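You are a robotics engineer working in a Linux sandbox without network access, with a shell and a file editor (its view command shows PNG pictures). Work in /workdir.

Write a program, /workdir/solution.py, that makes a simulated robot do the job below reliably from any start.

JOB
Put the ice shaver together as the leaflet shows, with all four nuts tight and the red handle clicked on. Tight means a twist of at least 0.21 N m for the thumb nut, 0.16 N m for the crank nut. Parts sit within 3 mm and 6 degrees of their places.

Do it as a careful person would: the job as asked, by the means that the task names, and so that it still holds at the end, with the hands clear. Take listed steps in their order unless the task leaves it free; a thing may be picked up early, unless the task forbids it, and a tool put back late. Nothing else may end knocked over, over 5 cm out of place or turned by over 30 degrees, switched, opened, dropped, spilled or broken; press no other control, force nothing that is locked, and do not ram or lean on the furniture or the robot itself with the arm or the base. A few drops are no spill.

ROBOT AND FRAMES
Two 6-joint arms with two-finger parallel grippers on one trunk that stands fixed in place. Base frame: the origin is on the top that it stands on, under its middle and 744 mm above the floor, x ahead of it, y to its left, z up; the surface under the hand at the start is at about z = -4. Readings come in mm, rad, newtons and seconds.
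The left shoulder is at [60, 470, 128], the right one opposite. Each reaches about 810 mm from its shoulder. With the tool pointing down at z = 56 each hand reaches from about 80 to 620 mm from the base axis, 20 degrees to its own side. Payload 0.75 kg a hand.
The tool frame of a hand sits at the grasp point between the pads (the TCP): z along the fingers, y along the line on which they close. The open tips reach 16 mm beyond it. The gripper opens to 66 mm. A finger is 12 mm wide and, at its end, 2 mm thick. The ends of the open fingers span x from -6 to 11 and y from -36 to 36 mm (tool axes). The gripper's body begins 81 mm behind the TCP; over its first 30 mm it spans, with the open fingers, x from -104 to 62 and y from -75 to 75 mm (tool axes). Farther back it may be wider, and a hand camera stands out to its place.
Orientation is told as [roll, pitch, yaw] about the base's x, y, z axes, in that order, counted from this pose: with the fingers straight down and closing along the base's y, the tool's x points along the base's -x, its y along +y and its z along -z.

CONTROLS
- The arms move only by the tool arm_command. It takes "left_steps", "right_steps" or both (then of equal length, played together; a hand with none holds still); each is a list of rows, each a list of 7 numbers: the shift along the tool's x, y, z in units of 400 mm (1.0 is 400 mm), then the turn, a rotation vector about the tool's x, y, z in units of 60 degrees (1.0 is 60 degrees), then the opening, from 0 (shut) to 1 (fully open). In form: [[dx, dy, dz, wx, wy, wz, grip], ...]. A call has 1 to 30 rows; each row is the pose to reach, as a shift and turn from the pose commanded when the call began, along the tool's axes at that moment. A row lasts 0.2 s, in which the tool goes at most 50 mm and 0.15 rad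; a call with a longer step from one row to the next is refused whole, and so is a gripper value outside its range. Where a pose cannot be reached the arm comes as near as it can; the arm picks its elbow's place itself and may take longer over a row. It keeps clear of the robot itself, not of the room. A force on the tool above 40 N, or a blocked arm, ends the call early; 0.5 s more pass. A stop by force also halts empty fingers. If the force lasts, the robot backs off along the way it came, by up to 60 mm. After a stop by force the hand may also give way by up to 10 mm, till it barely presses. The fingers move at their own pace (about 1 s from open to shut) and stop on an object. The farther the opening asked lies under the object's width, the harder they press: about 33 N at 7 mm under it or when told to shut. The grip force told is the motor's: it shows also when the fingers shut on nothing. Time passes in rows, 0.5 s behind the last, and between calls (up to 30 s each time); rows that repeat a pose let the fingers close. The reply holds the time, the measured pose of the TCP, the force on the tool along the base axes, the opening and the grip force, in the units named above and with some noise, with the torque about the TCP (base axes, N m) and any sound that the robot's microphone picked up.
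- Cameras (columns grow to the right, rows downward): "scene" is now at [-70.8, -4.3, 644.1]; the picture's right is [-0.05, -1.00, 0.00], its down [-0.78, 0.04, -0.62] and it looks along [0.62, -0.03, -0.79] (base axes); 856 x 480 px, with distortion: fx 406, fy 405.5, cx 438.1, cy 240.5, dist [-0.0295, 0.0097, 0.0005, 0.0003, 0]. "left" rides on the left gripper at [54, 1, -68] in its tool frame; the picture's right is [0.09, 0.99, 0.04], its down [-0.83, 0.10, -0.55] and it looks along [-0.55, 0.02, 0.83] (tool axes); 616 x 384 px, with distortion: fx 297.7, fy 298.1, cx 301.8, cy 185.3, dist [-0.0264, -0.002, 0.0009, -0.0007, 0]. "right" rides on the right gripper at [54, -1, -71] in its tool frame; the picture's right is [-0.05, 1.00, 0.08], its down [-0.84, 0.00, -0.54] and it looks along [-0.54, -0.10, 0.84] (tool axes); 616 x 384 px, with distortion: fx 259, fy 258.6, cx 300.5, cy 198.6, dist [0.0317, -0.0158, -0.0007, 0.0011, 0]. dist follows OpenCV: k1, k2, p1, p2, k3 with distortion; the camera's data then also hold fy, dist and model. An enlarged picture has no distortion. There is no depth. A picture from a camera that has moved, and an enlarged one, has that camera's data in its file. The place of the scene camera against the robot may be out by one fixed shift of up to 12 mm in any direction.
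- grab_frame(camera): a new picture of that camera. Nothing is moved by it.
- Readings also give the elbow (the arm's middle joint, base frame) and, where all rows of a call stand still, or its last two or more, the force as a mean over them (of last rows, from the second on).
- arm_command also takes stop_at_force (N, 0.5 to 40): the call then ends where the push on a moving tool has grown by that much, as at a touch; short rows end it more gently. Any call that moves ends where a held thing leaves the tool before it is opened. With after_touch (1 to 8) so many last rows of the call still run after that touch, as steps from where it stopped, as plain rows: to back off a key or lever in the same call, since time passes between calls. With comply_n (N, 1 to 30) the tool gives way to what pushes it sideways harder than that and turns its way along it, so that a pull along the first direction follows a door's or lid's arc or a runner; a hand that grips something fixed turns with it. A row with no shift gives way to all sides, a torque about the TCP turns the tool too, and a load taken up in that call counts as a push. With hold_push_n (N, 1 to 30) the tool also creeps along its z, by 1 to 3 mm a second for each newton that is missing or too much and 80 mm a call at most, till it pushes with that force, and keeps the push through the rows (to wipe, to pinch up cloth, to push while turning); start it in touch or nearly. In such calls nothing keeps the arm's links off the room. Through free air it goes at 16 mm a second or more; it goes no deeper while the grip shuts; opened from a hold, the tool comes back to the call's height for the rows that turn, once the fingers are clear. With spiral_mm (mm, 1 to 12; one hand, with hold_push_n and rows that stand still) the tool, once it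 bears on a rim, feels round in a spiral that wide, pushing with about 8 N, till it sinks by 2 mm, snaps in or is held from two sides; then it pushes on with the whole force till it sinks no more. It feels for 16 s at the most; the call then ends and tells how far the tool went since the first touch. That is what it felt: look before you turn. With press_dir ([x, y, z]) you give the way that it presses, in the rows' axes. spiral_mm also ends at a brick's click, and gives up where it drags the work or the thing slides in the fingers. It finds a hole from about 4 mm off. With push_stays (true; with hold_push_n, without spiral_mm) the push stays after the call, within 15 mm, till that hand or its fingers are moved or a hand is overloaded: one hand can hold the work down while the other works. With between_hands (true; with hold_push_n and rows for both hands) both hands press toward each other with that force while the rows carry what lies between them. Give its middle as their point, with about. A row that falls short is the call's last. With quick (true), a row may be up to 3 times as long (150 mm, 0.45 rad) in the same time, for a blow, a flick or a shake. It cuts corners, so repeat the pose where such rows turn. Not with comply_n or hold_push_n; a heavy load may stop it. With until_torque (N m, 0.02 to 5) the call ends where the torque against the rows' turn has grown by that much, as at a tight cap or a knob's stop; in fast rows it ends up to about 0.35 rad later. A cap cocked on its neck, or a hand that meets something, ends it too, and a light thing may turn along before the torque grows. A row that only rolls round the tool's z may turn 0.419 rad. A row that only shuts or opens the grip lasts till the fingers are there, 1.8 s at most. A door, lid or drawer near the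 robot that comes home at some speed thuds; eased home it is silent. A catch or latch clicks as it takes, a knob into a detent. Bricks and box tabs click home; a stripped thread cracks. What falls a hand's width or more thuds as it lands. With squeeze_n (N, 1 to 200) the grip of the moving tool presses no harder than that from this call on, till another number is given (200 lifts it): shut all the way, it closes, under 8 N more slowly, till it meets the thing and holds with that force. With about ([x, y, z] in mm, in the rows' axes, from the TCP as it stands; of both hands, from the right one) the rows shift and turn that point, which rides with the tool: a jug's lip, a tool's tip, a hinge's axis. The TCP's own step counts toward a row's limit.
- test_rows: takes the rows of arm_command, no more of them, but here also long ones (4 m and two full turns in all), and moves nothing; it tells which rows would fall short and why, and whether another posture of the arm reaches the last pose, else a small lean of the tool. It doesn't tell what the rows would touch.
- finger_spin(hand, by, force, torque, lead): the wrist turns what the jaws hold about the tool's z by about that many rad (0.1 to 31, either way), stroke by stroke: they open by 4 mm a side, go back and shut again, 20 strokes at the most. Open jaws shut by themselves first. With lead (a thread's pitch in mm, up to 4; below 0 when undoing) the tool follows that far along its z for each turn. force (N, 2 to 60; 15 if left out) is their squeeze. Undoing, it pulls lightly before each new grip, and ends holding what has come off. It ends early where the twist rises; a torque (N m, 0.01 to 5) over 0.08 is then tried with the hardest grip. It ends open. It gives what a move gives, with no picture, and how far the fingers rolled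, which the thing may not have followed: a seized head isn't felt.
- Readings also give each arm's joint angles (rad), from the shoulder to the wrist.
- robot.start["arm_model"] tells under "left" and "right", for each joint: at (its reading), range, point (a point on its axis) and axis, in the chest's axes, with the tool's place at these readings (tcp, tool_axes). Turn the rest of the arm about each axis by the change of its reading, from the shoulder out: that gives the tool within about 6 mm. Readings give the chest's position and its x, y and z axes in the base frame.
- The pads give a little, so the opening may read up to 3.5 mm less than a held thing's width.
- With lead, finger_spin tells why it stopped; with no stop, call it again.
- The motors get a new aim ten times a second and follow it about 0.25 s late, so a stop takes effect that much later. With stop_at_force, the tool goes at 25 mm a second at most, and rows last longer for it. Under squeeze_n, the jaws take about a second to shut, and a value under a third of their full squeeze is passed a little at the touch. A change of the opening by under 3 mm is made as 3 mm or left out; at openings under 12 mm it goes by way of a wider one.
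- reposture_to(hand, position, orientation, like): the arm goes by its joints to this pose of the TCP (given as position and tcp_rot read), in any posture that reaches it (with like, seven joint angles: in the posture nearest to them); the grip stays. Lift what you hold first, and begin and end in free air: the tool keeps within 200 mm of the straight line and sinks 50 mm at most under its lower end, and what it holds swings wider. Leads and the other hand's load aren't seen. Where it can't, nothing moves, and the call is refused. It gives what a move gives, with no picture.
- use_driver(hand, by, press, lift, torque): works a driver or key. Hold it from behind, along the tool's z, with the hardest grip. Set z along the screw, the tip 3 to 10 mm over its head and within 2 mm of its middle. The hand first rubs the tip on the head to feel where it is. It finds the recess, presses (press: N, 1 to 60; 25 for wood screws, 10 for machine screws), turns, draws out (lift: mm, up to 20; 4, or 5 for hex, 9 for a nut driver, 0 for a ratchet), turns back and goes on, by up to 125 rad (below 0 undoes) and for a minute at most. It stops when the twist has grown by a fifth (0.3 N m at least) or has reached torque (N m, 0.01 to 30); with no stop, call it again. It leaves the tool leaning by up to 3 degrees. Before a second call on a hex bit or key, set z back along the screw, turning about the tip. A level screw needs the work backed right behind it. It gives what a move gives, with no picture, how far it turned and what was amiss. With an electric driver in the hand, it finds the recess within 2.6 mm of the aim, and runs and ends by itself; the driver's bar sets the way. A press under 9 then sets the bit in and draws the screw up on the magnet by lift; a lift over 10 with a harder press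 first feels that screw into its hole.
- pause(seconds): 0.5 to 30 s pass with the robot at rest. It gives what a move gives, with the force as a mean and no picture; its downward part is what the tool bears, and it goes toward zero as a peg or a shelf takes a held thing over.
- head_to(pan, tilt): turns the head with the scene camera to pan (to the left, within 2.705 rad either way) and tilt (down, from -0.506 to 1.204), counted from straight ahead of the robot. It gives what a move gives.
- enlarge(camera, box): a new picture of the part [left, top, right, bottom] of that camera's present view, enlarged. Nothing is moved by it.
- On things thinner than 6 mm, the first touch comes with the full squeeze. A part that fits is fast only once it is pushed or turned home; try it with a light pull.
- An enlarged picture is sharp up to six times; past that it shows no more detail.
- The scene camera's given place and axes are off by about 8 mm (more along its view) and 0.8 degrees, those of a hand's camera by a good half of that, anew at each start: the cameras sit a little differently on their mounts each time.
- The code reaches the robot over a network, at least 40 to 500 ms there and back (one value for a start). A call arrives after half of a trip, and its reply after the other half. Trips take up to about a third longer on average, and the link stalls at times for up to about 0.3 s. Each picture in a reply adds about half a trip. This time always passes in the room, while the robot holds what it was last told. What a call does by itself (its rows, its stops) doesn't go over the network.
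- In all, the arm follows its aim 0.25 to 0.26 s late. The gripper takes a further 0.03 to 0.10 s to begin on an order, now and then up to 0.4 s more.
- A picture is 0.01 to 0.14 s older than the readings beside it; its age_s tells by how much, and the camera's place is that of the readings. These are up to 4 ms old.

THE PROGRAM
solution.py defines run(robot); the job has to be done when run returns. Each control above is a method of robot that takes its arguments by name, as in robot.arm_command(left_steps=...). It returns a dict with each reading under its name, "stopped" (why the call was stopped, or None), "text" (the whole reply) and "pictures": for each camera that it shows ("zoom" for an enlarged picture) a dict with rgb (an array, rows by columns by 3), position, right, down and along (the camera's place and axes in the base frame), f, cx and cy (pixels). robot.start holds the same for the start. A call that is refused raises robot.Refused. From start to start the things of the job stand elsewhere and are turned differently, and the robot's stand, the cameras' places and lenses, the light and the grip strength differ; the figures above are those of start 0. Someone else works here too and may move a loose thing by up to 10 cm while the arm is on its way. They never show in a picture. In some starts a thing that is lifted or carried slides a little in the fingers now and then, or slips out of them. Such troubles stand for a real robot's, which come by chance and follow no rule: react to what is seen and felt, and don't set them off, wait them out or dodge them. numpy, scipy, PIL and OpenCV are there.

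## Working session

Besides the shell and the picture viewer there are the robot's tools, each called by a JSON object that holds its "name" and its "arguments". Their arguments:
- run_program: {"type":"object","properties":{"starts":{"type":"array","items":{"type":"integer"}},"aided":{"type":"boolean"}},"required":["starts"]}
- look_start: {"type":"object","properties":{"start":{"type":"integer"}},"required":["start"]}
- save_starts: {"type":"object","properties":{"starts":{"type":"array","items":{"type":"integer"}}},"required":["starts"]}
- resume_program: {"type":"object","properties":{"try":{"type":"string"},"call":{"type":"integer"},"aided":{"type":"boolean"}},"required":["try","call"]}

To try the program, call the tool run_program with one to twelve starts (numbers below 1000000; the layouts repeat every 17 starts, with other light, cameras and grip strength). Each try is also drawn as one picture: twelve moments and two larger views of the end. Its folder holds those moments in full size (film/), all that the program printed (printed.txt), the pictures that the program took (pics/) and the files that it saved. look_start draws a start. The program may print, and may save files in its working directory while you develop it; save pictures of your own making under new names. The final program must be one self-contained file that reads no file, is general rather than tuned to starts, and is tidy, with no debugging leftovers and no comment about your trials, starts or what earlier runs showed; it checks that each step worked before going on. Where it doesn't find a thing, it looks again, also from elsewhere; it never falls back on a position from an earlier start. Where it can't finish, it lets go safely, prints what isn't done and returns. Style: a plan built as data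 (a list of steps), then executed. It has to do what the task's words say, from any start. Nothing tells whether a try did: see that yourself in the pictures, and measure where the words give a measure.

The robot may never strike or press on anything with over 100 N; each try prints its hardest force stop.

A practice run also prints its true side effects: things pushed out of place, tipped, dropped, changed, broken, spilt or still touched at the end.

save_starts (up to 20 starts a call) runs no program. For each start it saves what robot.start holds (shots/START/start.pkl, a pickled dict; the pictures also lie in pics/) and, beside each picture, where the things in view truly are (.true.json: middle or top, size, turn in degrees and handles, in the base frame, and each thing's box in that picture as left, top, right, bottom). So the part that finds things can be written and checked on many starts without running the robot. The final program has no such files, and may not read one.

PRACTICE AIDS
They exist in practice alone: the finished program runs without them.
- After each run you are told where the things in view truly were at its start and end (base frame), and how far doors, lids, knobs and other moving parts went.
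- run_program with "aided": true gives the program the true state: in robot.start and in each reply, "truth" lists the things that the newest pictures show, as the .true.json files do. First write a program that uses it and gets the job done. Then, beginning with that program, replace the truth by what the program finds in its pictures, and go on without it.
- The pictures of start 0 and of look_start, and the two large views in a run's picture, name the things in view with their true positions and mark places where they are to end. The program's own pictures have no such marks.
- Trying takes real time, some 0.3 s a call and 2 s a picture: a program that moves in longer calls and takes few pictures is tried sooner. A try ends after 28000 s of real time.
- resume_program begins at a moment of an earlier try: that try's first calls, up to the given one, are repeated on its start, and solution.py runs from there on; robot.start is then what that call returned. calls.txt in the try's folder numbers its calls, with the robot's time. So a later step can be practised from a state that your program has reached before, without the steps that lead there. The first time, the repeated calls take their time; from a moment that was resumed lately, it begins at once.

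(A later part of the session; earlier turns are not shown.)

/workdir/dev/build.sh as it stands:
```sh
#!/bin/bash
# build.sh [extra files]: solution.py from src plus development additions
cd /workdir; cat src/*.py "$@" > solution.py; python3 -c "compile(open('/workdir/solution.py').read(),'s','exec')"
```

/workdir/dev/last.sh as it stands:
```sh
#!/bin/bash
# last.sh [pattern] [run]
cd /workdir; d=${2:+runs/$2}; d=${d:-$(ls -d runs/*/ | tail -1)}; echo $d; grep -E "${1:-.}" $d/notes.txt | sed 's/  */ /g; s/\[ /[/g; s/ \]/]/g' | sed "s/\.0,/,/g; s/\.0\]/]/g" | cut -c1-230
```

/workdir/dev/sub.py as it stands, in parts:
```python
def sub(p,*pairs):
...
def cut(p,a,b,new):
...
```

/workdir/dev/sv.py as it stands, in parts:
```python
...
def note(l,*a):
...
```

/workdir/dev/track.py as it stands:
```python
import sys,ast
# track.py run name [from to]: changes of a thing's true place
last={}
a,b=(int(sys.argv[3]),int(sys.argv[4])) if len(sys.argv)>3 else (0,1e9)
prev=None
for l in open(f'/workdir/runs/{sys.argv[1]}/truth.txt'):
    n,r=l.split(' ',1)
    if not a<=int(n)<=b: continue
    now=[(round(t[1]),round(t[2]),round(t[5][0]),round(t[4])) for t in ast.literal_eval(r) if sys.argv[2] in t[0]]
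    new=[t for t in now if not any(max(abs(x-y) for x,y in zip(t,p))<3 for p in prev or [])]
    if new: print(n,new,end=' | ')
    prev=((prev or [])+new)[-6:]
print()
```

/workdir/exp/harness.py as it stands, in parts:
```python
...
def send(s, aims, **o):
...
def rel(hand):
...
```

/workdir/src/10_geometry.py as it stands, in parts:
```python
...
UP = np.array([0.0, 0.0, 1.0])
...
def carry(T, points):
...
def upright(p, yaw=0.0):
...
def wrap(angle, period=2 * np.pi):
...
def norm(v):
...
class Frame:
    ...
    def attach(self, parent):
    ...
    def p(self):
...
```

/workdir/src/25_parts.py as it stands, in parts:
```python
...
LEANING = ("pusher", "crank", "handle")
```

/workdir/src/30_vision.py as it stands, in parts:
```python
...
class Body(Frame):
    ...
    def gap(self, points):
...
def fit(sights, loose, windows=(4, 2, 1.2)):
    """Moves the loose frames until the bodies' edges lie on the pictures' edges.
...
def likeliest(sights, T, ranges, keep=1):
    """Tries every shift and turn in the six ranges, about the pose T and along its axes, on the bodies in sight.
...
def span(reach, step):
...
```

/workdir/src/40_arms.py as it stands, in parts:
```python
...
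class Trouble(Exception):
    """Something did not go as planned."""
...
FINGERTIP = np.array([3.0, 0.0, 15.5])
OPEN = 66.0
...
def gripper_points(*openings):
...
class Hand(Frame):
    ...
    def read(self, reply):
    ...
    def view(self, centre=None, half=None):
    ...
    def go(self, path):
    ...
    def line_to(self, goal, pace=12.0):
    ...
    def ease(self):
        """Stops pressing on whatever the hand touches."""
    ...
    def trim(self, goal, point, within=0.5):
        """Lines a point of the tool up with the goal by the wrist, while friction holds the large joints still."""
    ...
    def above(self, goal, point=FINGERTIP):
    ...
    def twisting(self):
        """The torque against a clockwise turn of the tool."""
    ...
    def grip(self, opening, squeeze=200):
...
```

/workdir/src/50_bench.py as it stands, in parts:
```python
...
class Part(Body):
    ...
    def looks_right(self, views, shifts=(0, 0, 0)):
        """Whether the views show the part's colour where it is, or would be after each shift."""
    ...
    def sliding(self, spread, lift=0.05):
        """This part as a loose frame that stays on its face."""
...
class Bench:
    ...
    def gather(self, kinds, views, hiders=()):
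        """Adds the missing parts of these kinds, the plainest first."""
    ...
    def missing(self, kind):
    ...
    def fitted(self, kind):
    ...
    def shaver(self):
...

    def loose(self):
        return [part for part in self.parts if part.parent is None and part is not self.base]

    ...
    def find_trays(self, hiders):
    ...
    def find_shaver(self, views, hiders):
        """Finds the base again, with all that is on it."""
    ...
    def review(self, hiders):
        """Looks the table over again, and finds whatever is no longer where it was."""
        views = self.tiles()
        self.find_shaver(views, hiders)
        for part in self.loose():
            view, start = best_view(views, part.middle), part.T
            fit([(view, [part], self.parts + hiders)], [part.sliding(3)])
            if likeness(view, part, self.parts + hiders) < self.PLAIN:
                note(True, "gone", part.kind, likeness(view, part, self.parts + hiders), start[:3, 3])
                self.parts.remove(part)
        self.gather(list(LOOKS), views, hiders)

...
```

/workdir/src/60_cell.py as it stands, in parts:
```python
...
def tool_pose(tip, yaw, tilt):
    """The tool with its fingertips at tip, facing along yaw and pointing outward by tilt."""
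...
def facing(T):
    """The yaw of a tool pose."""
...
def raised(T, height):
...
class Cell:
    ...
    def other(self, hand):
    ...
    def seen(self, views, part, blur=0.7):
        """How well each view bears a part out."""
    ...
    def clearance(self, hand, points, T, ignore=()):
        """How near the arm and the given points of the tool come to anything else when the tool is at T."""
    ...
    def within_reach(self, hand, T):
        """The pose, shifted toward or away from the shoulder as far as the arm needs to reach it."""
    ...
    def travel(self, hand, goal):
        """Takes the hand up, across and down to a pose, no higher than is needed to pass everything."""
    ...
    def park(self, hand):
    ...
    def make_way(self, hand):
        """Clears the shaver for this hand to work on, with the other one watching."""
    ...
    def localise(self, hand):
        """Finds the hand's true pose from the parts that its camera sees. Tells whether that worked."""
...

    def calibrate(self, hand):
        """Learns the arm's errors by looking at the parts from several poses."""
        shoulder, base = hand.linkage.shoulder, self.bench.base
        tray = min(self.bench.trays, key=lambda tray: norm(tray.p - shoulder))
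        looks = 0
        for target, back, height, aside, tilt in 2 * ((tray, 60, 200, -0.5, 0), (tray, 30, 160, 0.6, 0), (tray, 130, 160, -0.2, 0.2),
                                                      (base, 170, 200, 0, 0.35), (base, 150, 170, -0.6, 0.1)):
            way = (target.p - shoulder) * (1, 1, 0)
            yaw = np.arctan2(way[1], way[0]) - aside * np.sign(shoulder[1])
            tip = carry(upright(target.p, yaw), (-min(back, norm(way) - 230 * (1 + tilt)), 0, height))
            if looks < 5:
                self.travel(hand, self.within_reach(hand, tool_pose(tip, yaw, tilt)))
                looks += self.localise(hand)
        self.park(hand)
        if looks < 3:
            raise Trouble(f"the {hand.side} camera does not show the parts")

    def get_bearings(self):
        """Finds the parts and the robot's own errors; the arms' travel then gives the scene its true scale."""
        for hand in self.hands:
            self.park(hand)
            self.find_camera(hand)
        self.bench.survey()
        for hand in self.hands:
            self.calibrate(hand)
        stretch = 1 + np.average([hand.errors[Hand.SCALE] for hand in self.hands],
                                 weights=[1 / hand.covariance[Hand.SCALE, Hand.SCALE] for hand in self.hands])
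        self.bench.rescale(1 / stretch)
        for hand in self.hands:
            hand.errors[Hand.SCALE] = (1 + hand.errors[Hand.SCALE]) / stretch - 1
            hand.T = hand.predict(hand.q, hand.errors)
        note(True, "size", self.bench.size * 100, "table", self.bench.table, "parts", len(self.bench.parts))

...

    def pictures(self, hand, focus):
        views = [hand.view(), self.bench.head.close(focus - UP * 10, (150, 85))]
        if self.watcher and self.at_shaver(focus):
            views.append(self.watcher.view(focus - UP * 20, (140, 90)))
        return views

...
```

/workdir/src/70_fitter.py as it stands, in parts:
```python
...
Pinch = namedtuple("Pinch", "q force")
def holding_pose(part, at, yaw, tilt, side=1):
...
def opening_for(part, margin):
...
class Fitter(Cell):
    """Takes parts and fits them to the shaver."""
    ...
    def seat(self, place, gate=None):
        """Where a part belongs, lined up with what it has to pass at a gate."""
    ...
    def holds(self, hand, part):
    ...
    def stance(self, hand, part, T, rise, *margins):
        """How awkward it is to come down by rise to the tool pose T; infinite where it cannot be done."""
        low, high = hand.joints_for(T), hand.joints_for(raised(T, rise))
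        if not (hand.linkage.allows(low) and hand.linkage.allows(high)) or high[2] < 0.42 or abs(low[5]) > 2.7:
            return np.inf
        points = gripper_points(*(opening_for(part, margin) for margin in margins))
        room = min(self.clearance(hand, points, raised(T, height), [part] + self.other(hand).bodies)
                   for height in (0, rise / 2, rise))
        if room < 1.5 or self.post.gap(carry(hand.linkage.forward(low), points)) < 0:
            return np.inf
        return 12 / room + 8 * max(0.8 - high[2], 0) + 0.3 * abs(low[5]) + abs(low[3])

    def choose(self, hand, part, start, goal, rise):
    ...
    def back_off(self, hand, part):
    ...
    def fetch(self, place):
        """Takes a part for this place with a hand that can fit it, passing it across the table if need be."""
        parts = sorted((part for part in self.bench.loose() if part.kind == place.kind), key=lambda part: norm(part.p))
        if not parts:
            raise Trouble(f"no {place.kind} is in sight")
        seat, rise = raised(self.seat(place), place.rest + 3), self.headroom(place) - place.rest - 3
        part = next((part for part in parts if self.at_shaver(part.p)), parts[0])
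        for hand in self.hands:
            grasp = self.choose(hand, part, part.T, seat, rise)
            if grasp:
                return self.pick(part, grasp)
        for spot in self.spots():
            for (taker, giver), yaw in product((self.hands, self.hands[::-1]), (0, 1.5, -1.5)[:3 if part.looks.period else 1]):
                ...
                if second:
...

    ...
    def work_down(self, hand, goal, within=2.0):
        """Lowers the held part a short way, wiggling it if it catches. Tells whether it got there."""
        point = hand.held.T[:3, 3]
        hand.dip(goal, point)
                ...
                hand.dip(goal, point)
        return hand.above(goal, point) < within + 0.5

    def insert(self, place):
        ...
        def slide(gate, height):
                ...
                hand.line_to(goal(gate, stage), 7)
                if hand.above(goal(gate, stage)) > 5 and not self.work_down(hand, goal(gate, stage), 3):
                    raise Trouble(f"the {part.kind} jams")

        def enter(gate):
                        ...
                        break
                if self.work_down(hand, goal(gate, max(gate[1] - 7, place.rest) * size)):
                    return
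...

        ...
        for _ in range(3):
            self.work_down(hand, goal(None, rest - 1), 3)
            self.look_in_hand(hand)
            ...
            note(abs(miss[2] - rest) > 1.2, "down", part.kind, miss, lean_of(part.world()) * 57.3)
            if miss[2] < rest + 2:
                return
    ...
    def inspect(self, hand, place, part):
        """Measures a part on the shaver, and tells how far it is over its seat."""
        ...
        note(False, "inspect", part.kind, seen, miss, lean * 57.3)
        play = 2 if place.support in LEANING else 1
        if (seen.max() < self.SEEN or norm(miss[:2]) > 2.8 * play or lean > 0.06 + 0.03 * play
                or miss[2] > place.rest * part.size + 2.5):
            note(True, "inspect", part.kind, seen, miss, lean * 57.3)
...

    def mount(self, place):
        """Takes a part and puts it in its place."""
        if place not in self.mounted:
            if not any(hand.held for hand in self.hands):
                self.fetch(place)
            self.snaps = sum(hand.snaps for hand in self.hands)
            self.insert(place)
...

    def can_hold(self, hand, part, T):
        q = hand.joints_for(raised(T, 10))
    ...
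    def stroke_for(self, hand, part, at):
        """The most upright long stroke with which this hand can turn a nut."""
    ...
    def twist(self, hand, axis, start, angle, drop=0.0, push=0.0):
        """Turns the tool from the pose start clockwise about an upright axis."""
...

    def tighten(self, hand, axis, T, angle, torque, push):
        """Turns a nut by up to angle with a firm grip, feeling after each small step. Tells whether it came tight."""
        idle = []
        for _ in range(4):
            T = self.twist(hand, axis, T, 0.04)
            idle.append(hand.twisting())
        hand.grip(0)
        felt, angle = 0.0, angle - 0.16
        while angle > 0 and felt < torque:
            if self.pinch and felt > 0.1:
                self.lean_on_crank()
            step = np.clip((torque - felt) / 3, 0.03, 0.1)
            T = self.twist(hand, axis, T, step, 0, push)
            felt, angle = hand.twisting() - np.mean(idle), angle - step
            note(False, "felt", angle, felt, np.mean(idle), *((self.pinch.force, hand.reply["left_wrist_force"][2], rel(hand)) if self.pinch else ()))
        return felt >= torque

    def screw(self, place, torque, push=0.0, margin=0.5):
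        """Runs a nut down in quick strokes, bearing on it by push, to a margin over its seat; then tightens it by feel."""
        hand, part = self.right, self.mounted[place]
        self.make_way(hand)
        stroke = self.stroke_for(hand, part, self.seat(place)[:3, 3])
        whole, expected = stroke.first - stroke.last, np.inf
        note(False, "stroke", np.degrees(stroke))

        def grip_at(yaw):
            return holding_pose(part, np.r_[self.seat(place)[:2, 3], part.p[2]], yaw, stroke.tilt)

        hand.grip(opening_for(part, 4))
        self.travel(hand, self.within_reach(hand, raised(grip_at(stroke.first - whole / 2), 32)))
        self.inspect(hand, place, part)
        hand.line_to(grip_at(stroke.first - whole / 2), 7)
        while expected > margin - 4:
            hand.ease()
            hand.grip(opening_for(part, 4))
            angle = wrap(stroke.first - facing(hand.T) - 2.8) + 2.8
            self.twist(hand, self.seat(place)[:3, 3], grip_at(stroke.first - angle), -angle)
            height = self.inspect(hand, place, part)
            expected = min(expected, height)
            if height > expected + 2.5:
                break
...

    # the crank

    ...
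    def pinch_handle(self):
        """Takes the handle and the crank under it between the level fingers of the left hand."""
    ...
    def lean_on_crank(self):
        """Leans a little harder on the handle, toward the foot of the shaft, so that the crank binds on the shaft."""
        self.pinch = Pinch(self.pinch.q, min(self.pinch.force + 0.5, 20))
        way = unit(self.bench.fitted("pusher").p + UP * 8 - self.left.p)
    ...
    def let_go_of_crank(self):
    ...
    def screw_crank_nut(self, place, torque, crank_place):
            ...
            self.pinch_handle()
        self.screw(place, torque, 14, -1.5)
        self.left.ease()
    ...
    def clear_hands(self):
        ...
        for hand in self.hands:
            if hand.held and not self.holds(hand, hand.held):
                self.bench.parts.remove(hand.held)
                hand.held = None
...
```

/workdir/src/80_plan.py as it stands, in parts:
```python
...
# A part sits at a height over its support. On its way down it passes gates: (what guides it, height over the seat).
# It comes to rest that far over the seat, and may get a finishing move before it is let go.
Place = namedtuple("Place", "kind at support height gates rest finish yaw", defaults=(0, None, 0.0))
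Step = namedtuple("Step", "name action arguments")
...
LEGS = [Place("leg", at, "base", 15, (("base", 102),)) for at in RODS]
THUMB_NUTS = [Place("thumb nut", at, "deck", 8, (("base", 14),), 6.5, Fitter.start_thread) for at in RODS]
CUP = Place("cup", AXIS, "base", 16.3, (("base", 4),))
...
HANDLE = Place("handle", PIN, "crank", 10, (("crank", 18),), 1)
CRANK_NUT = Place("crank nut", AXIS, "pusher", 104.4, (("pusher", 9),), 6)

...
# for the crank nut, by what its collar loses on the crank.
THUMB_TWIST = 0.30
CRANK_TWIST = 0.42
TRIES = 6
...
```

View /workdir/runs/049_start3/film.png

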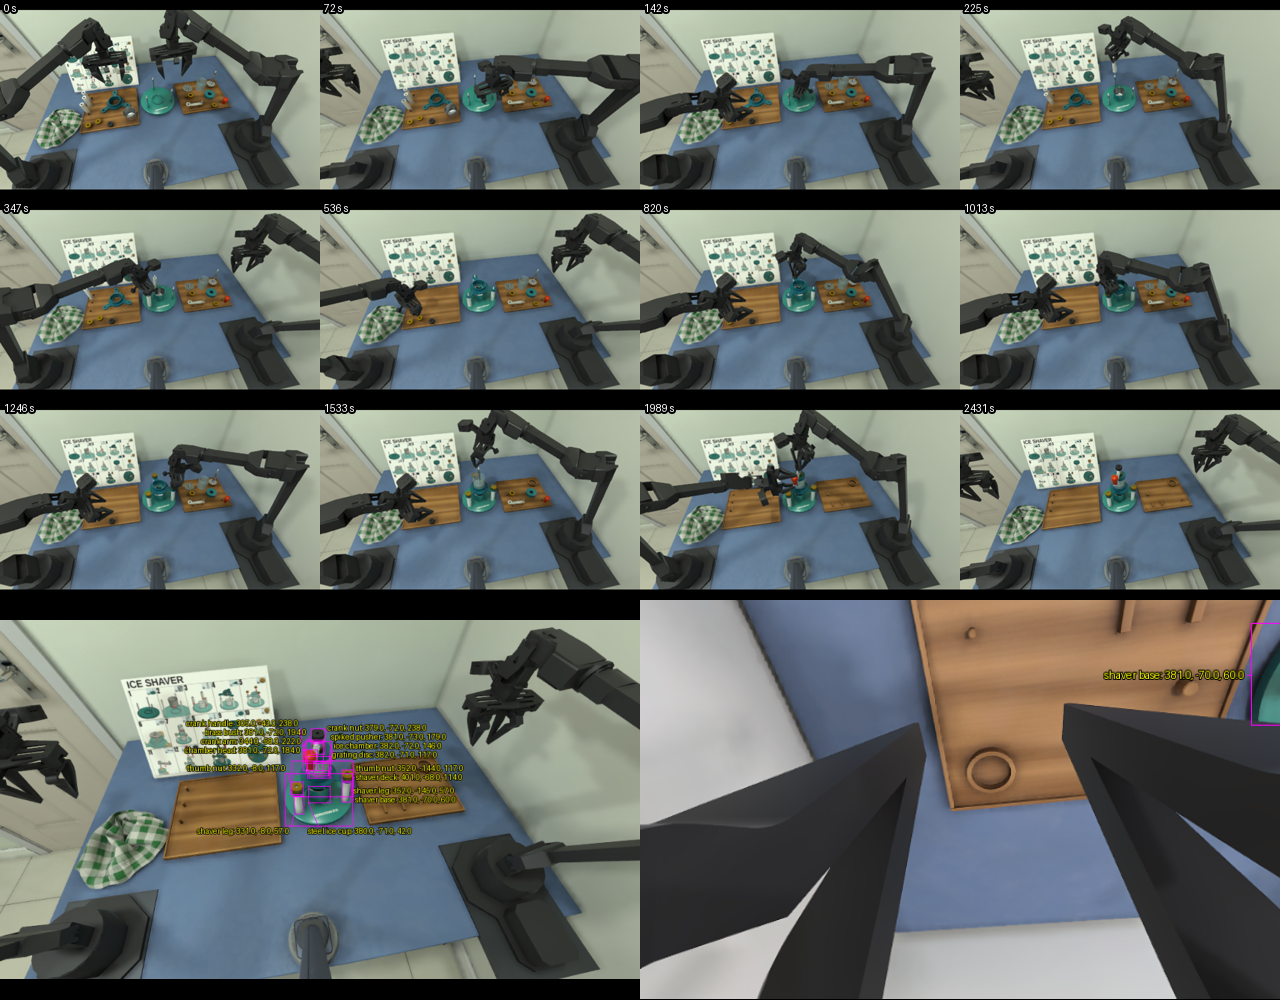

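```bash
cd /workdir; dev/at.sh 049_start15 1420 1432 nm; grep '!!' runs/049_start15/notes.txt | cut -c1-420; dev/at.sh 049_start15 1454 1455 m;  dev/at.sh 049_start15 1470 1484 nm | grep -v 'search\|seen'; grep -h '!!' runs/049_start{0,3,4,7,8,13,14}/notes.txt | sed 's/^[^!]*!!//' | cut -c1-110 | sed 's/[0-9]\+/N/g' | sort | uniq -c
```

```text
* [1420] search crank [1.02 0.96 0.36] [0.73 0.38 -0. -2.89 3.17 -0.37] 
* [1420] fit crank[0.8 0.5 0. -2.6 3.5 -0.4] 
 [1420] inspect crank [0.7 0.53 0.48] [-0.65 -0.36 -0.03] 4.49 
 [1420] === STATE put the crank onto the shaft t 1788.5 cpu 216 MB 337 
 [1420] choose right crank nut 1.5 [0. 45. 60.] 
1421 left 3 tip [187.9 120.5 253.6] q [-1.22 -0.22 1.87 -0.01 0.75 -0.05] F [-1. -0.8 -4.5] 65.9 follow 
1422 left 15 tip [296.2 445.8 253.1] q [-0.11 -0.18 1.65 -0.02 1.7 -0.16] F [-5.1 -0.6 -4.6] 65.9 follow 
1423 right 1 tip [281.8 -131.1 260.1] q [0.99 0.42 0.96 -0.02 1.84 1.22] F [-0.6 -0.4 0.8] 40.0 grip 
1424 right 13 tip [239.2 -420. 259.5] q [0.29 -0.37 1.77 -0.04 1.73 -0.52] F [4.1 3.2 5.4] 40.0 follow 
1425 right 11 tip [214.9 -426.9 75.3] q [0.27 -0.35 2.39 -0.03 1.1 -0.53] F [1.1 -0.5 4.2] 40.0 follow 
 [1427] search crank nut [0.62 0.59 0.32 0.09] [-0. -0.43 -0.38 -0. -0. 0.] 
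 [1427] seen crank nut [0.58 0.52] 
1428 right 4 tip [213.6 -427.6 41.3] q [0.27 -0.27 2.47 -0.04 0.93 -0.54] F [1.4 0.6 4.3] 40.0 follow 
 [1430] seen crank nut [0.57 0.4] 
1431 right 4 tip [213.4 -428.1 35.2] q [0.27 -0.25 2.49 -0.04 0.91 -0.54] F [1. 1.4 4.3] 40.0 follow 
* [1431] !! arm_command ["right hand out of reach, approached as far as the arm can: row 2 (row 2: the arm would meet the robot's body; short by 5.0 mm and 0.0 rad)"] 
 [1431] === STATE trouble t 1807.3 cpu 217 MB 337 
* [1431] TROUBLE put the crank nut onto the shaft the right arm stopped: out of reach ['mount', 'fetch', 'pick', 'line_to', 'go', 'follow', 'send', 'send'] None 
1432 right 1 tip [213.4 -428.1 35.2] q [0.27 -0.25 2.49 -0.04 0.91 -0.54] F [1.3 0.7 4.4] 40.0 ease 
* [1431] !! arm_command ["right hand out of reach, approached as far as the arm can: row 2 (row 2: the arm would meet the robot's body; short by 5.0 mm and 0.0 rad)"]
* [1455] !! arm_command ["right hand out of reach, approached as far as the arm can: row 1 (row 1: the arm would meet the robot's body; short by 4.0 mm and 0.0 rad)"]
* [1578] !! arm_command ['heard: snap']
1455 right 4 tip [214. -427.1 44.4] q [0.24 -0.28 2.47 -0.04 0.95 1.26] F [0.1 0.9 4.3] 40.0 follow 
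 [1470] shaver [0.7, 0.7, 0.7] [-0. -0.01 -0. -0. 0. -0.] 
 [1470] choose right crank nut 3.39 [0. 0. 60.] 
1471 right 1 tip [297.9 -445.6 253.3] q [0.1 -0.19 1.66 -0.04 1.66 0.08] F [-5.9 1.8 -6.2] 40.0 grip 
1472 right 3 tip [232.7 -422.5 253.6] q [0.26 -0.38 1.8 -0.04 1.72 0.24] F [3.7 0.1 4.] 40.0 follow 
1473 right 10 tip [213.7 -427.6 77.1] q [0.27 -0.36 2.39 -0.04 1.11 0.26] F [1.2 -0.8 3.6] 40.0 follow 
1476 right 4 tip [213.5 -426.6 41.6] q [0.25 -0.28 2.47 -0.03 0.93 0.22] F [-0.3 2.3 3.5] 40.0 follow 
1479 right 4 tip [213.9 -426.8 20.2] q [0.25 -0.2 2.51 -0.03 0.82 0.23] F [0.5 1.1 4.1] 40.0 follow 
 [1479] at grasp crank nut 0.14 [0.13 1.01 -0.13 -0.17 0.14 -0.17] 
1480 right 1 tip [213.7 -427.2 19.4] q [0.25 -0.2 2.52 -0.03 0.82 0.24] F [3.8 1.3 3.1] 27.4 grip 
 [1480] gripped 27.4 28.35 29.8 
1481 right 4 tip [213.7 -426.9 49.8] q [0.25 -0.3 2.46 -0.03 0.98 0.23] F [-0.1 -2.8 -5.7] 27.4 follow 
 [1483] held crank nut [0.47 0.44] 
1484 right 10 tip [228.6 -424.1 267.4] q [0.26 -0.39 1.76 -0.04 1.77 0.24] F [-3. -1.5 -4.8] 27.4 follow 
      7  arm_command ['heard: snap']
      1  arm_command ['stopped in row N (right hand): the held thing left the tool; the commanded pose is now the meas
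```

```bash
cd /workdir; cat dev/sub.py; cp -r src old/src_049 2>/dev/null; grep -n "play\b" src/*.py | head; python3 - <<'E'
exec(open('dev/sub.py').read())
sub('70',
('''        return 12 / room + 8 * max(0.8 - high[2], 0) + 0.3 * abs(low[5]) + abs(low[3])
''','''        folded = low[2] > 2.42
        return 12 / room + 8 * max(0.8 - high[2], 0) + (4 if folded else 0.3) * abs(low[5]) + abs(low[3])
'''),
('''        parts = sorted((part for part in self.bench.loose() if part.kind == place.kind), key=lambda part: norm(part.p))
        if not parts:
            raise Trouble(f"no {place.kind} is in sight")
''','''        if not self.bench.loose(place.kind):
            self.look_for(place.kind)
        parts = sorted(self.bench.loose(place.kind), key=lambda part: norm(part.p))
'''),
('''wiggling it if it catches. Tells whether it got there."""''','''wiggling it if it catches. Tells how far it stays over the goal."""'''),
('''        return hand.above(goal, point) < within + 0.5
''','''        return hand.above(goal, point)
'''),
('''> 5 and not self.work_down(hand, goal(gate, stage), 3):''','''> 5 and self.work_down(hand, goal(gate, stage), 3) > 3.5:'''),
('''max(gate[1] - 7, place.rest) * size)):''','''max(gate[1] - 7, place.rest) * size)) < place.play + 0.5:'''),
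('''goal(None, rest - 1), 3)''','''goal(None, rest - 1), place.play + 1)'''),
('''            if miss[2] < rest + 2:''','''            if miss[2] < rest + place.play:'''),
('''        play = 2 if place.support in LEANING else 1
        if (seen.max() < self.SEEN or norm(miss[:2]) > 2.8 * play or lean > 0.06 + 0.03 * play
                or miss[2] > place.rest * part.size + 2.5):''','''        sway = 2 if place.support in LEANING else 1
        if (seen.max() < self.SEEN or norm(miss[:2]) > 2.8 * sway or lean > 0.06 + 0.03 * sway
                or miss[2] > place.rest * part.size + place.play + 0.5):'''),
('''    def mount(self, place):
        """Takes a part and puts it in its place."""
        if place not in self.mounted:
            if not any(hand.held for hand in self.hands):
                self.fetch(place)
''','''    def look_in_place(self, place):
        """Counts a part that went missing as fitted, if it is seen in its place."""
        self.make_way(self.right)
        part = Part(place.kind, raised(self.seat(place), place.rest), self.bench.size)
        views = self.pictures(self.right, part.middle)[1:]
        sights = [(view, [part], [part, *hiders]) for view, _, hiders in self.sights(views)]
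        part.T = likeliest(sights, part.T, [span(3, 1.5), span(3, 1.5), span(5, 1.0), 0, 0, 0])[0] @ part.T
        fit(sights, [part.sliding(1, 1.5)])
        note(True, "in place?", place.kind, self.seen(views, part), part.looks_right(views))
        if self.seen(views, part).max() > self.bench.PLAIN and part.looks_right(views):
            part.attach(self.bench.base)
            self.bench.parts.append(part)
            self.mounted[place] = part

    def mount(self, place):
        """Takes a part and puts it in its place."""
        empty = not any(hand.held for hand in self.hands)
        if place not in self.mounted and empty and self.grasp and self.bench.missing(place.kind):
            self.look_in_place(place)
        if place not in self.mounted:
            if empty:
                self.fetch(place)
'''),
('''            if hand.held and not self.holds(hand, hand.held):
''','''            if hand.held and (not self.holds(hand, hand.held) or self.on_thread(hand.held)):
'''),
('''    def can_hold(self, hand, part, T):''','''    def on_thread(self, part):
        return "nut" in part.kind and any(other.gap([part.p + UP]) < 0 for other in self.bench.shaver())

    def can_hold(self, hand, part, T):'''),
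('''min(self.pinch.force + 0.5, 20)''','''min(self.pinch.force + 0.7, 26)'''),
('''self.screw(place, torque, 14, -1.5)''','''self.screw(place, torque, 14, 5 * np.pi)'''),
)
cut('70','    def tighten(self','    # the crank','''    def tighten(self, hand, axis, T, angle, torque, push):
        """Turns a nut by up to angle with a firm grip, feeling after each small step. Tells the most twist it felt."""
        readings, felt = [], [0.0]
        for _ in range(4):
            T, angle = self.twist(hand, axis, T, 0.04), angle - 0.04
            readings.append(hand.twisting())
        idle = np.mean(readings)
        hand.grip(0)
        while angle > 0 and felt[-1] < torque and len(felt) < 60:
            if self.pinch:
                self.lean_on_crank()
            step = np.clip((torque + idle - readings[-1]) / 3, 0.03, 0.1)
            T, angle = self.twist(hand, axis, T, step, 0, push), angle - step
            readings.append(hand.twisting())
            felt.append(np.median(readings[-3:]) - idle)
            note(False, "felt", angle, readings[-1] - idle, idle, *((self.pinch.force, hand.reply["left_wrist_force"][2]) if self.pinch else ()))
        return max(felt)

    def screw(self, place, torque, push=0.0, overrun=0.0):
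        """Runs a nut down to its seat in quick strokes, bearing on it by push, then tightens it by feel.

        Where the thread may turn along, the quick strokes go on by the angle overrun. Where the fingers slip
        before the torque is reached, four fifths of it, felt in two strokes, will do.
        """
        hand, part = self.right, self.mounted[place]
        self.make_way(hand)
        stroke = self.stroke_for(hand, part, self.seat(place)[:3, 3])
        whole, expected, firm = stroke.first - stroke.last, np.inf, 0
        note(False, "stroke", np.degrees(stroke))

        def grip_at(yaw):
            return holding_pose(part, np.r_[self.seat(place)[:2, 3], part.p[2]], yaw, stroke.tilt)

        hand.grip(opening_for(part, 4))
        self.travel(hand, self.within_reach(hand, raised(grip_at(stroke.first - whole / 2), 32)))
        self.inspect(hand, place, part)
        hand.line_to(grip_at(stroke.first - whole / 2), 7)
        for _ in range(int(80 / whole) + 3):
            hand.ease()
            hand.grip(opening_for(part, 4))
            angle = wrap(stroke.first - facing(hand.T) - 2.8) + 2.8
            self.twist(hand, self.seat(place)[:3, 3], grip_at(stroke.first - angle), -angle)
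            height = self.inspect(hand, place, part)
            if height > max(expected, 0) + 2.5:
                break
            axis, start = self.seat(place)[:3, 3], grip_at(stroke.first)
            hand.trim(start, FINGERTIP, 1.2)
            free = max(height - 0.5, 0) / self.LEAD
            angle = min(whole, free + overrun)
            if angle > min(1.2, 0.9 * whole) and not firm:
                hand.grip(0, 200 if push else 8)
                self.twist(hand, axis, start, angle, self.LEAD * angle, push)
                part.T = raised(part.T, -self.LEAD * min(angle, free))
                overrun -= max(angle - free, 0)
            else:
                felt = self.tighten(hand, axis, start, whole, torque, 0.7 * push)
                firm += felt > 0.8 * torque
                if felt >= torque or firm == 2:
                    self.back_off(hand, part)
                    if self.inspect(hand, place, part) < 2.5:
                        return
                    break
            expected = min(expected, height) - 0.6 * self.LEAD * angle
        raise Trouble(f"the {part.kind} does not come tight")

''')
sub('80',
('''# It comes to rest that far over the seat, and may get a finishing move before it is let go.
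Place = namedtuple("Place", "kind at support height gates rest finish yaw", defaults=(0, None, 0.0))''',
'''# It comes to rest that far over the seat, or higher by its play, and may get a finishing move before it is let go.
Place = namedtuple("Place", "kind at support height gates rest play finish yaw", defaults=(0, 2, None, 0.0))'''),
('6.5, Fitter.start_thread','6.5, 5, Fitter.start_thread'),
('''(("pusher", 9),), 6)''','''(("pusher", 9),), 5.5, 3)'''),
('THUMB_TWIST = 0.30','THUMB_TWIST = 0.31'),('CRANK_TWIST = 0.42','CRANK_TWIST = 0.45'))
sub('50',
('''    def loose(self):
        return [part for part in self.parts if part.parent is None and part is not self.base]''',
'''    def loose(self, kind=None):
        return [part for part in self.parts if part.parent is None and part is not self.base and kind in (None, part.kind)]'''))
cut('60','    def calibrate(self','    def get_bearings','''    def tour(self, hand):
        """Takes the hand's camera to one view of its side of the table after another. Tells if each showed the parts."""
        shoulder, base = hand.linkage.shoulder, self.bench.base
        tray = min(self.bench.trays, key=lambda tray: norm(tray.p - shoulder))
        for target, back, height, aside, tilt in ((tray, 60, 200, -0.5, 0), (tray, 30, 160, 0.6, 0), (tray, 130, 160, -0.2, 0.2),
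                                                  (base, 170, 200, 0, 0.35), (base, 150, 170, -0.6, 0.1)):
            way = (target.p - shoulder) * (1, 1, 0)
            yaw = np.arctan2(way[1], way[0]) - aside * np.sign(shoulder[1])
            tip = carry(upright(target.p, yaw), (-min(back, norm(way) - 230 * (1 + tilt)), 0, height))
            goal = self.within_reach(hand, tool_pose(tip, yaw, tilt))
            if self.clearance(hand, gripper_points(OPEN), goal) > 20:
                self.travel(hand, goal)
                yield self.localise(hand)

    def calibrate(self, hand):
        """Learns the arm's errors by looking at the parts from several poses."""
        looks = sum(self.tour(hand))
        if looks < 5:
            looks += sum(self.tour(hand))
        self.park(hand)
        if looks < 3:
            raise Trouble(f"the {hand.side} camera does not show the parts")

''')
sub('60',('''    def pictures(self, hand, focus):''','''    def look_for(self, kind):
        """Searches the table with the hands' cameras for a part that the scene camera does not show."""
        for hand in self.hands:
            self.park(self.other(hand))
            self.watcher = None
            hand.grip(OPEN)
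            for _ in self.tour(hand):
                self.bench.gather([kind], [hand.view()], hand.fingers)
                if self.bench.loose(kind):
                    return
        raise Trouble(f"no {kind} is in sight")

    def pictures(self, hand, focus):'''))
E
sed -n '/def screw(self/,/# the crank/p' src/70_fitter.py | tail -8
```

```text
def sub(p,*pairs):
    import glob
    p=glob.glob('/workdir/src/'+p+'*')[0] if '/' not in p else p
    s=open(p).read()
    for a,b in pairs:
        assert a in s,a; s=s.replace(a,b)
    open(p,'w').write(s)
def cut(p,a,b,new):
    import glob
    p=glob.glob('/workdir/src/'+p+'*')[0] if '/' not in p else p
    s=open(p).read(); i=s.index(a); j=s.index(b,i+1) if b else len(s)
    open(p,'w').write(s[:i]+new+s[j:])
src/70_fitter.py:301:        play = 2 if place.support in LEANING else 1
src/70_fitter.py:302:        if (seen.max() < self.SEEN or norm(miss[:2]) > 2.8 * play or lean > 0.06 + 0.03 * play
                    self.back_off(hand, part)
                    if self.inspect(hand, place, part) < 2.5:
                        return
                    break
            expected = min(expected, height) - 0.6 * self.LEAD * angle
        raise Trouble(f"the {part.kind} does not come tight")

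    # the crank
```

```bash
cd /workdir; python3 - <<'E'
exec(open('dev/sub.py').read())
sub('70',('14, 5 * np.pi)','14, 6 * np.pi)'))
sub('50',('''        self.find_shaver(views, hiders)
''','''        self.find_shaver(views, hiders)
        self.find_trays(hiders)
'''))
E
cat > exp/probe.py <<'E'
_screw, _tighten = Fitter.screw, Fitter.tighten
class Probed(Exception): pass
def seat_probe(self, hand, axis, T, angle, torque, push):
    r0 = rel(hand)[0]
    T = self.twist(hand, axis, T, 1.0); hand.grip(0)
    for _ in range(4): self.lean_on_crank()
    T = self.twist(hand, axis, T, -0.85, 0, 6); r1 = rel(hand)[0]
    self.pinch = Pinch(self.pinch.q, 0.0); self.left.send([self.pinch.q]); self.left.grip(OPEN); rs = []
    for _ in range(6):
        T = self.twist(hand, axis, T, 0.2, 0, 9); rs.append((rel(hand)[0], round(hand.twisting(), 2)))
    note(True, 'PROBE tight at', r0, 'undone to', r1, 'free', rs)
    self.back_off(hand, self.bench.fitted('crank nut')); self.let_go_of_crank()
    raise Probed()
def screw(self, place, torque, push=0.0, overrun=0.0):
    _screw(self, place, torque, push, overrun)
    if push and self.right.robot.truth and not getattr(self, 'probed', 0):
        self.probed = 1; Fitter.tighten = seat_probe
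        try: _screw(self, place, torque, push, 0)
        except Probed: pass
        finally: Fitter.tighten = _tighten
        self.pinch_handle(); _screw(self, place, torque, push, 0)
        note(True, 'PROBE again tight at', rel(self.right)[0])
Fitter.screw = screw
E
dev/build.sh exp/harness.py exp/probe.py; python3 dev/dry.py 1 0 1 15 2>&1 | tail -5
```

```text
1 461 32 (np.float64(3.9), 'put thumb nut 3 onto i left fetch/pick/pick') [  0.62   3.   -10.  ] [  0.68  -1.   -11.  ]
15 468 34 (np.float64(3.6), 'tighten thumb nut 1 right <module>/dry') [  0.69  -4.   -16.  ] [0.64 1.   5.  ]
```

{"name": "run_program", "arguments": {"starts": [11,18], "aided": true}}

```text
start 11: the program ran to its end; ended at 1340 s after 1275 calls; force stops 0; side effects: none; picture: runs/052_start11/film.png
truly, at the start (base frame, mm): shaver base middle [323.0, -98.0, 58.0], turned -100.0 degrees; steel ice cup middle [268.0, 85.0, 32.0], turned -10.0 degrees; shaver leg middle [456.0, 283.0, 47.0], turned -84.0 degrees; shaver leg middle [424.0, 290.0, 47.0], turned -18.0 degrees; shaver leg middle [379.0, 281.0, 47.0], turned -130.0 degrees; shaver deck middle [396.0, 138.0, 19.0], turned 96.0 degrees; grating disc middle [362.0, -254.0, 13.0], turned 112.0 degrees; ice chamber middle [362.0, -342.0, 38.0], turned 145.0 degrees; spiked pusher middle [376.0, -443.0, 68.0], turned -10.0 degrees; chamber head middle [297.0, -378.0, 17.0], turned -8.0 degrees; brass bush middle [303.0, -262.0, 17.0], turned 166.0 degrees; crank arm middle [235.0, -291.0, 27.0], turned -88.0 degrees; thumb nut middle [289.0, 295.0, 13.0], turned -25.0 degrees; thumb nut middle [216.0, -399.0, 13.0], turned -103.0 degrees; thumb nut middle [287.0, 170.0, 13.0], turned -51.0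 degrees; crank nut middle [283.0, 248.0, 13.0], turned 170.0 degrees
truly, at the end (base frame, mm): shaver base middle [324.0, -99.0, 58.0], turned -101.0 degrees; steel ice cup middle [324.0, -98.0, 41.0], turned -38.0 degrees; shaver leg middle [273.0, -158.0, 55.0], turned -174.0 degrees; shaver leg middle [298.0, -25.0, 55.0], turned -46.0 degrees; shaver leg middle [400.0, -113.0, 55.0], turned 95.0 degrees; shaver deck middle [311.0, -113.0, 111.0], turned 139.0 degrees; grating disc middle [362.0, -254.0, 13.0], turned 112.0 degrees; ice chamber middle [362.0, -342.0, 38.0], turned 145.0 degrees; spiked pusher middle [376.0, -443.0, 68.0], turned -10.0 degrees; chamber head middle [297.0, -378.0, 17.0], turned -8.0 degrees; brass bush middle [303.0, -262.0, 17.0], turned 166.0 degrees; crank arm middle [235.0, -291.0, 27.0], turned -88.0 degrees; thumb nut middle [298.0, -25.0, 114.0], turned -137.0 degrees; thumb nut middle [216.0, -399.0, 13.0], turned -103.0 degrees; thumb nut middle [401.0, -113.0, 114.0], turned 60.0 degrees; crank nut middle [283.0, 248.0, 13.0], turned 170.0 degrees
put thumb nut 1 onto its rod: the right arm stopped: stopped in row 5 (right hand): the held thing left the tool; the commanded pose is now the measured one
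put thumb nut 3 onto its rod: the thumb nut is out of reach
put thumb nut 3 onto its rod: the thumb nut is out of reach
put thumb nut 3 onto its rod: the thumb nut is out of reach
put thumb nut 3 onto its rod: the thumb nut is out of reach
put thumb nut 3 onto its rod: the thumb nut is out of reach
put thumb nut 3 onto its rod: the thumb nut is out of reach
Not done: put thumb nut 3 onto its rod; tighten thumb nut 3; put the grating disc into the deck; put the chamber onto the disc; put the pusher into the chamber; put the head onto the chamber; put the bush into the head; press the bush home; put the crank onto the shaft; put the crank nut onto the shaft; put the handle onto the crank; click the handle on; tighten the crank nut; take the hands clear and look the shaver over

start 18: the program ran to its end; ended at 2636 s after 2041 calls; force stops 0; side effects: none; picture: runs/052_start18/film.png
truly, at the start (base frame, mm): shaver base middle [332.0, -60.0, 63.0], turned -92.0 degrees; steel ice cup middle [265.0, 102.0, 36.0], turned 145.0 degrees; shaver leg middle [446.0, 347.0, 51.0], turned -154.0 degrees; shaver leg middle [364.0, 317.0, 51.0], turned 102.0 degrees; shaver leg middle [314.0, 325.0, 51.0], turned -174.0 degrees; shaver deck middle [383.0, 166.0, 22.0], turned 94.0 degrees; grating disc middle [298.0, -367.0, 17.0], turned 81.0 degrees; ice chamber middle [385.0, -320.0, 42.0], turned -146.0 degrees; spiked pusher middle [391.0, -427.0, 72.0], turned 148.0 degrees; chamber head middle [408.0, -231.0, 20.0], turned -162.0 degrees; brass bush middle [334.0, -229.0, 21.0], turned 32.0 degrees; crank arm middle [278.0, -233.0, 31.0], turned -103.0 degrees; thumb nut middle [242.0, 341.0, 16.0], turned -47.0 degrees; thumb nut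 middle [245.0, -337.0, 16.0], turned 73.0 degrees; thumb nut middle [233.0, 275.0, 16.0], turned -151.0 degrees; crank nut middle [253.0, 221.0, 16.0], turned 179.0 degrees
truly, at the end (base frame, mm): shaver base middle [331.0, -61.0, 63.0], turned -92.0 degrees; steel ice cup middle [332.0, -60.0, 45.0], turned 115.0 degrees; shaver leg middle [289.0, -128.0, 60.0], turned 116.0 degrees; shaver leg middle [294.0, 10.0, 60.0], turned 56.0 degrees; shaver deck middle [322.0, -44.0, 116.0], turned 28.0 degrees; grating disc middle [332.0, -62.0, 120.0], turned 126.0 degrees; ice chamber middle [330.0, -61.0, 149.0], turned -120.0 degrees; spiked pusher middle [330.0, -60.0, 181.0], turned -123.0 degrees; chamber head middle [330.0, -60.0, 186.0], turned -167.0 degrees; brass bush middle [330.0, -60.0, 196.0], turned 26.0 degrees; crank arm middle [342.0, -23.0, 224.0], turned 72.0 degrees; thumb nut middle [294.0, 9.0, 119.0], turned 96.0 degrees; thumb nut middle [290.0, -128.0, 119.0], turned -23.0 degrees; crank nut middle [331.0, -58.0, 241.0], turned 25.0 degrees; crank handle middle [355.0, 18.0, 240.0], turned 153.0 degrees; napkin middle [304.0, 499.0, 19.0], its own corners [[305.0, 480.0, 0.0], [341.0, 404.0, 11.0], [316.0, 390.0, 0.0], [202.0, 590.0, 0.0]], 31% lying open
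The ice shaver is put together.
```

```bash
cd /workdir; for r in $(ls runs | grep 052_); do dev/last.sh 'TROUBLE|CRASH|PROBE|!!|Error' $r; done; python3 dev/screws.py $(ls runs | grep 052_) | cut -c1-260; python3 dev/felt.py $(ls runs | grep 052_)
```

```text
runs/052_start11
* [408] !! arm_command ['stopped in row 5 (right hand): the held thing left the tool; the commanded pose is now the measured one']
* [408] TROUBLE put thumb nut 1 onto its rod the right arm stopped: stopped in row 5 (right hand): the held thing left the tool; the commanded pose is now the measured one ['mount', 'insert', 'travel', 'lift', 'go', 'follow', 'sen
* [1134] TROUBLE put thumb nut 3 onto its rod the thumb nut is out of reach ['mount', 'fetch'] None
* [1163] TROUBLE put thumb nut 3 onto its rod the thumb nut is out of reach ['mount', 'fetch'] None
* [1188] TROUBLE put thumb nut 3 onto its rod the thumb nut is out of reach ['mount', 'fetch'] None
* [1213] TROUBLE put thumb nut 3 onto its rod the thumb nut is out of reach ['mount', 'fetch'] None
* [1238] TROUBLE put thumb nut 3 onto its rod the thumb nut is out of reach ['mount', 'fetch'] None
* [1263] TROUBLE put thumb nut 3 onto its rod the thumb nut is out of reach ['mount', 'fetch'] None
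runs/052_start18
* [1456] !! arm_command ['heard: snap']
* [1746] PROBE tight at 151.0 undone to 152.0 free [(153, 0.14), (152, 0.17), (153, 0.09), (152, 0.14), (153, 0.13), (152, 0.12)]
* [2025] PROBE again tight at 148.0

## 052_start11
 484 stroke 0 189 -98: 4.9 4.86 3.76 2.72 1.65 0.58 <0.08> -0.39 <0.10> -1.44 <0.07> -2.45 <0.08> -3.83 <0.35> -4.44 <0.38> -4.57 end 894 tighten
 969 stroke 0 204 -83: 9.27 8.75 7.7 6.63 5.65 4.58 3.38 2.38 1.44 0.41 <0.34> -0.03 end 1121 tighten
## 052_start18
 406 stroke 0 192 -94: 8.57 8.55 7.5 6.43 5.32 4.26 3.23 2.13 1.11 0.39 <0.38> -0.12 end 548 tighten
 614 stroke 0 207 -79: 8.03 7.98 6.96 5.87 4.84 3.81 2.73 1.69 0.6 <0.45> 0.04 end 756 tighten
 795 stroke 0 199 -87: 8.04 8.04 7.01 5.97 4.9 3.81 2.74 1.67 0.61 <0.35> -0.18 end 935 tighten
 1456 stroke 6 119 -1: 5.64 5.11 4.71 4.38 4.04 3.76 3.37 3. 2.62 2.31 1.93 1.52 1.15 0.77 0.48 0.11 -0.3 -0.67 -0.44 -0.28 -0.31 -0.28 -0.29 -0.28 <0.52> 0.12 
 1711 stroke 6 108 -13: 0.03 -0.29 
 1765 stroke 6 119 -1: -0.58 -0.62 <0.37> -0.93 <0.35> -1.04 <0.47> -0.9 end 2032 tighten
## 052_start11
  T 0.48:0.2 0.45:0.28 4.74:0.14 4.68:0.21 4.65:0.21 4.62:0.24 4.59:0.33 4.56:0.38 idle 0.12
  T 0.68:0.01 0.58:0.03 0.49:0.08 0.41:0.1 0.34:0.2 0.3:0.25 0.27:0.34 0.24:0.34 idle 0.12
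## 052_start18
  T 2.58:0.08 2.5:0.13 2.44:0.2 2.41:0.25 2.38:0.28 2.35:0.27 2.32:0.33 2.29:0.38 idle 0.1
  T 1.46:0.1 1.39:0.08 1.32:0.14 1.26:0.25 1.23:0.25 1.2:0.3 1.17:0.33 1.14:0.45 idle 0.11
  T 1.23:0.05 1.15:0.09 1.07:0.11 1.01:0.15 0.95:0.25 0.92:0.28 0.89:0.32 0.86:0.35 idle 0.1
  C 0.39/26 0.47/26 0.36/26 0.29/26 0.33/26 0.41/26 0.38/26 0.41/26 0.41/26 0.36/26 0.37/26 0.28/26 0.41/26 0.35/26 0.35/26 0.3/26 0.3/26 0.32/26 0.35/26 0.37/26 0.34/26 0.47/26 idle 0.09
```

```bash
cd /workdir; for r in 052_start11 052_start18 049_start0 049_start7 049_start15 051_start14; do echo $r $(ls -l --time-style=+%H:%M runs/$r/state*.pkl | awk '{sub(/.*state/,"",$7); sub(/.pkl/,"",$7); print $7"@"$6}' | sort -n | awk 'NR%3==1'); done; uptime; ps aux --sort=-%cpu | head -5 | cut -c1-150; tail -3 /tmp/mem.log
```

```text
052_start11 59@04:01 261@04:07 408@04:11 963@04:36 1163@04:46 1238@04:49
052_start18 60@04:01 230@04:07 400@04:12 756@04:31 980@04:44 1161@04:50 1306@04:58 1456@05:04
049_start0 62@23:22 244@23:28 415@23:33 881@23:57 1070@00:06 1209@00:10 1365@00:15 1564@00:23 1682@00:28
049_start7 61@23:23 261@23:30 479@23:37 792@23:55 1018@00:06 1179@00:11 1350@00:20 1447@00:24
049_start15 63@23:22 239@23:28 400@23:34 652@23:45 1010@00:03 1160@00:07 1336@00:14 1455@00:19 1578@00:24
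051_start14 615@03:16 786@03:22
 06:40:55 up 18:22,  0 users,  load average: 0.00, 0.00, 0.00
USER       PID %CPU %MEM    VSZ   RSS TTY      STAT START   TIME COMMAND
root         1  0.2  0.3  66004 13876 ?        S<Ll Jan04   3:06 /process_api --firecracker-init --addr 0.0.0.0:2024 --max-ws-buffer-size 32768 --bloc
root      9288  0.2  0.0      0     0 ?        I    01:58   0:38 [kdamond.0]
root     10525  0.0  0.0      0     0 ?        I    03:32   0:01 [kworker/1:1-cgroup_free]
2
Mem:            3984         380        3605          13         244        3603
1
```

```bash
cd /workdir; dev/at.sh 052_start11 404 486 n | grep -v search | cut -c1-150; python3 dev/track.py 052_start11 'thumb nut' 395 500; python3 dev/track.py 052_start11 'deck' 330 900
```

```text
 [404] gripped 28.2 29.47 32.9 
 [407] held thumb nut [0.64 0.] 
* [408] !! arm_command ['stopped in row 5 (right hand): the held thing left the tool; the commanded pose is now the measured one'] 
 [408] === STATE trouble t 468.4 cpu 77 MB 295 
* [408] TROUBLE put thumb nut 1 onto its rod the right arm stopped: stopped in row 5 (right hand): the held thing left the tool; the commanded pose is
 [425] shaver [0.78, 0.78, 0.78] [-0.08 0.16 -0. 0.01 0.03 -0.03] 
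 [426] tray [0.7 0.7 0.36 0.37 0.37] [-0.21 0.34 -0.01 -0. 0. -0.57] 
 [426] tray [0.7 0.7 0.32 0.38 0.31] [-0.13 -0.11 -0. -0. 0. 0.04] 
* [426] found thumb nut 0.5 [325.48 128.76 1.62] 
 [426] choose right thumb nut 3.23 [30. 60. 45.] 
* [432] fit right[0.2 1.2 -2.4 -0.2 -0.5 0.8] 
 [432] seen thumb nut [0.48 0.47] 
 [435] seen thumb nut [0.51 0.] 
 [436] at grasp thumb nut -0.84 [0.58 0.58 0.61 0.04 0.21 -0.16] 
 [437] gripped 27.7 29.47 33.2 
* [440] held thumb nut [0.42 0.] 
 [446] localise left 0.04 0.56 [0.71 0. -1.08 -0.01 -0.02 -0.02] 
 [449] held thumb nut [0.44 0.14 0.33] 
* [458] held thumb nut [0.38 0. 0.33] 
 [458] over the gate ('base', 14) [-0.77 0.06 20.44] 0.48 
* [465] held thumb nut [0.38 0.18 0.35] 
 [465] over the gate ('base', 14) [-0.93 0.33 20.16] 0.57 
* [472] held thumb nut [0.38 0. 0.32] 
 [472] over the gate ('base', 14) [-0.96 0.29 20.52] 0.49 
* [477] held thumb nut [0.37 -0.01 0.3] 
* [477] down thumb nut [-0.38 -0.48 5.25] 0.82 
 [484] inspect thumb nut [0.5 0.46 0.3] [-0.28 0.73 4.85] 0.92 
 [484] === STATE put thumb nut 1 onto its rod t 545.4 cpu 88 MB 304 
 [484] stroke [0. 188.76 -97.71] 
395 [(289, 295, 5, 0), (216, -399, 5, 0), (287, 170, 5, 0)] | 405 [(287, 170, 32, 0)] | 408 [(317, 130, 5, 180)] | 438 [(316, 130, 33, 179)] | 441 [(316, 131, 146, 179)] | 442 [(290, 295, 5, 0), (403, -112, 146, 179)] | 443 [(216, -399, 5, 0)] | 450 [(401, -113, 143, 179)] | 451 [(400, -113, 130, 179)] | 458 [(399, -110, 130, 179)] | 473 [(400, -111, 117, 178)] | 474 [(290, 295, 5, 0)] | 
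330 [(396, 138, 5, 0)] | 366 [(396, 137, 24, 1)] | 369 [(384, 120, 134, 2)] | 370 [(311, -112, 139, 1)] | 376 [(311, -112, 123, 0)] | 380 [(311, -113, 111, 2)] | 381 [(311, -113, 100, 0)] | 382 [(311, -112, 97, 0)] | 
```

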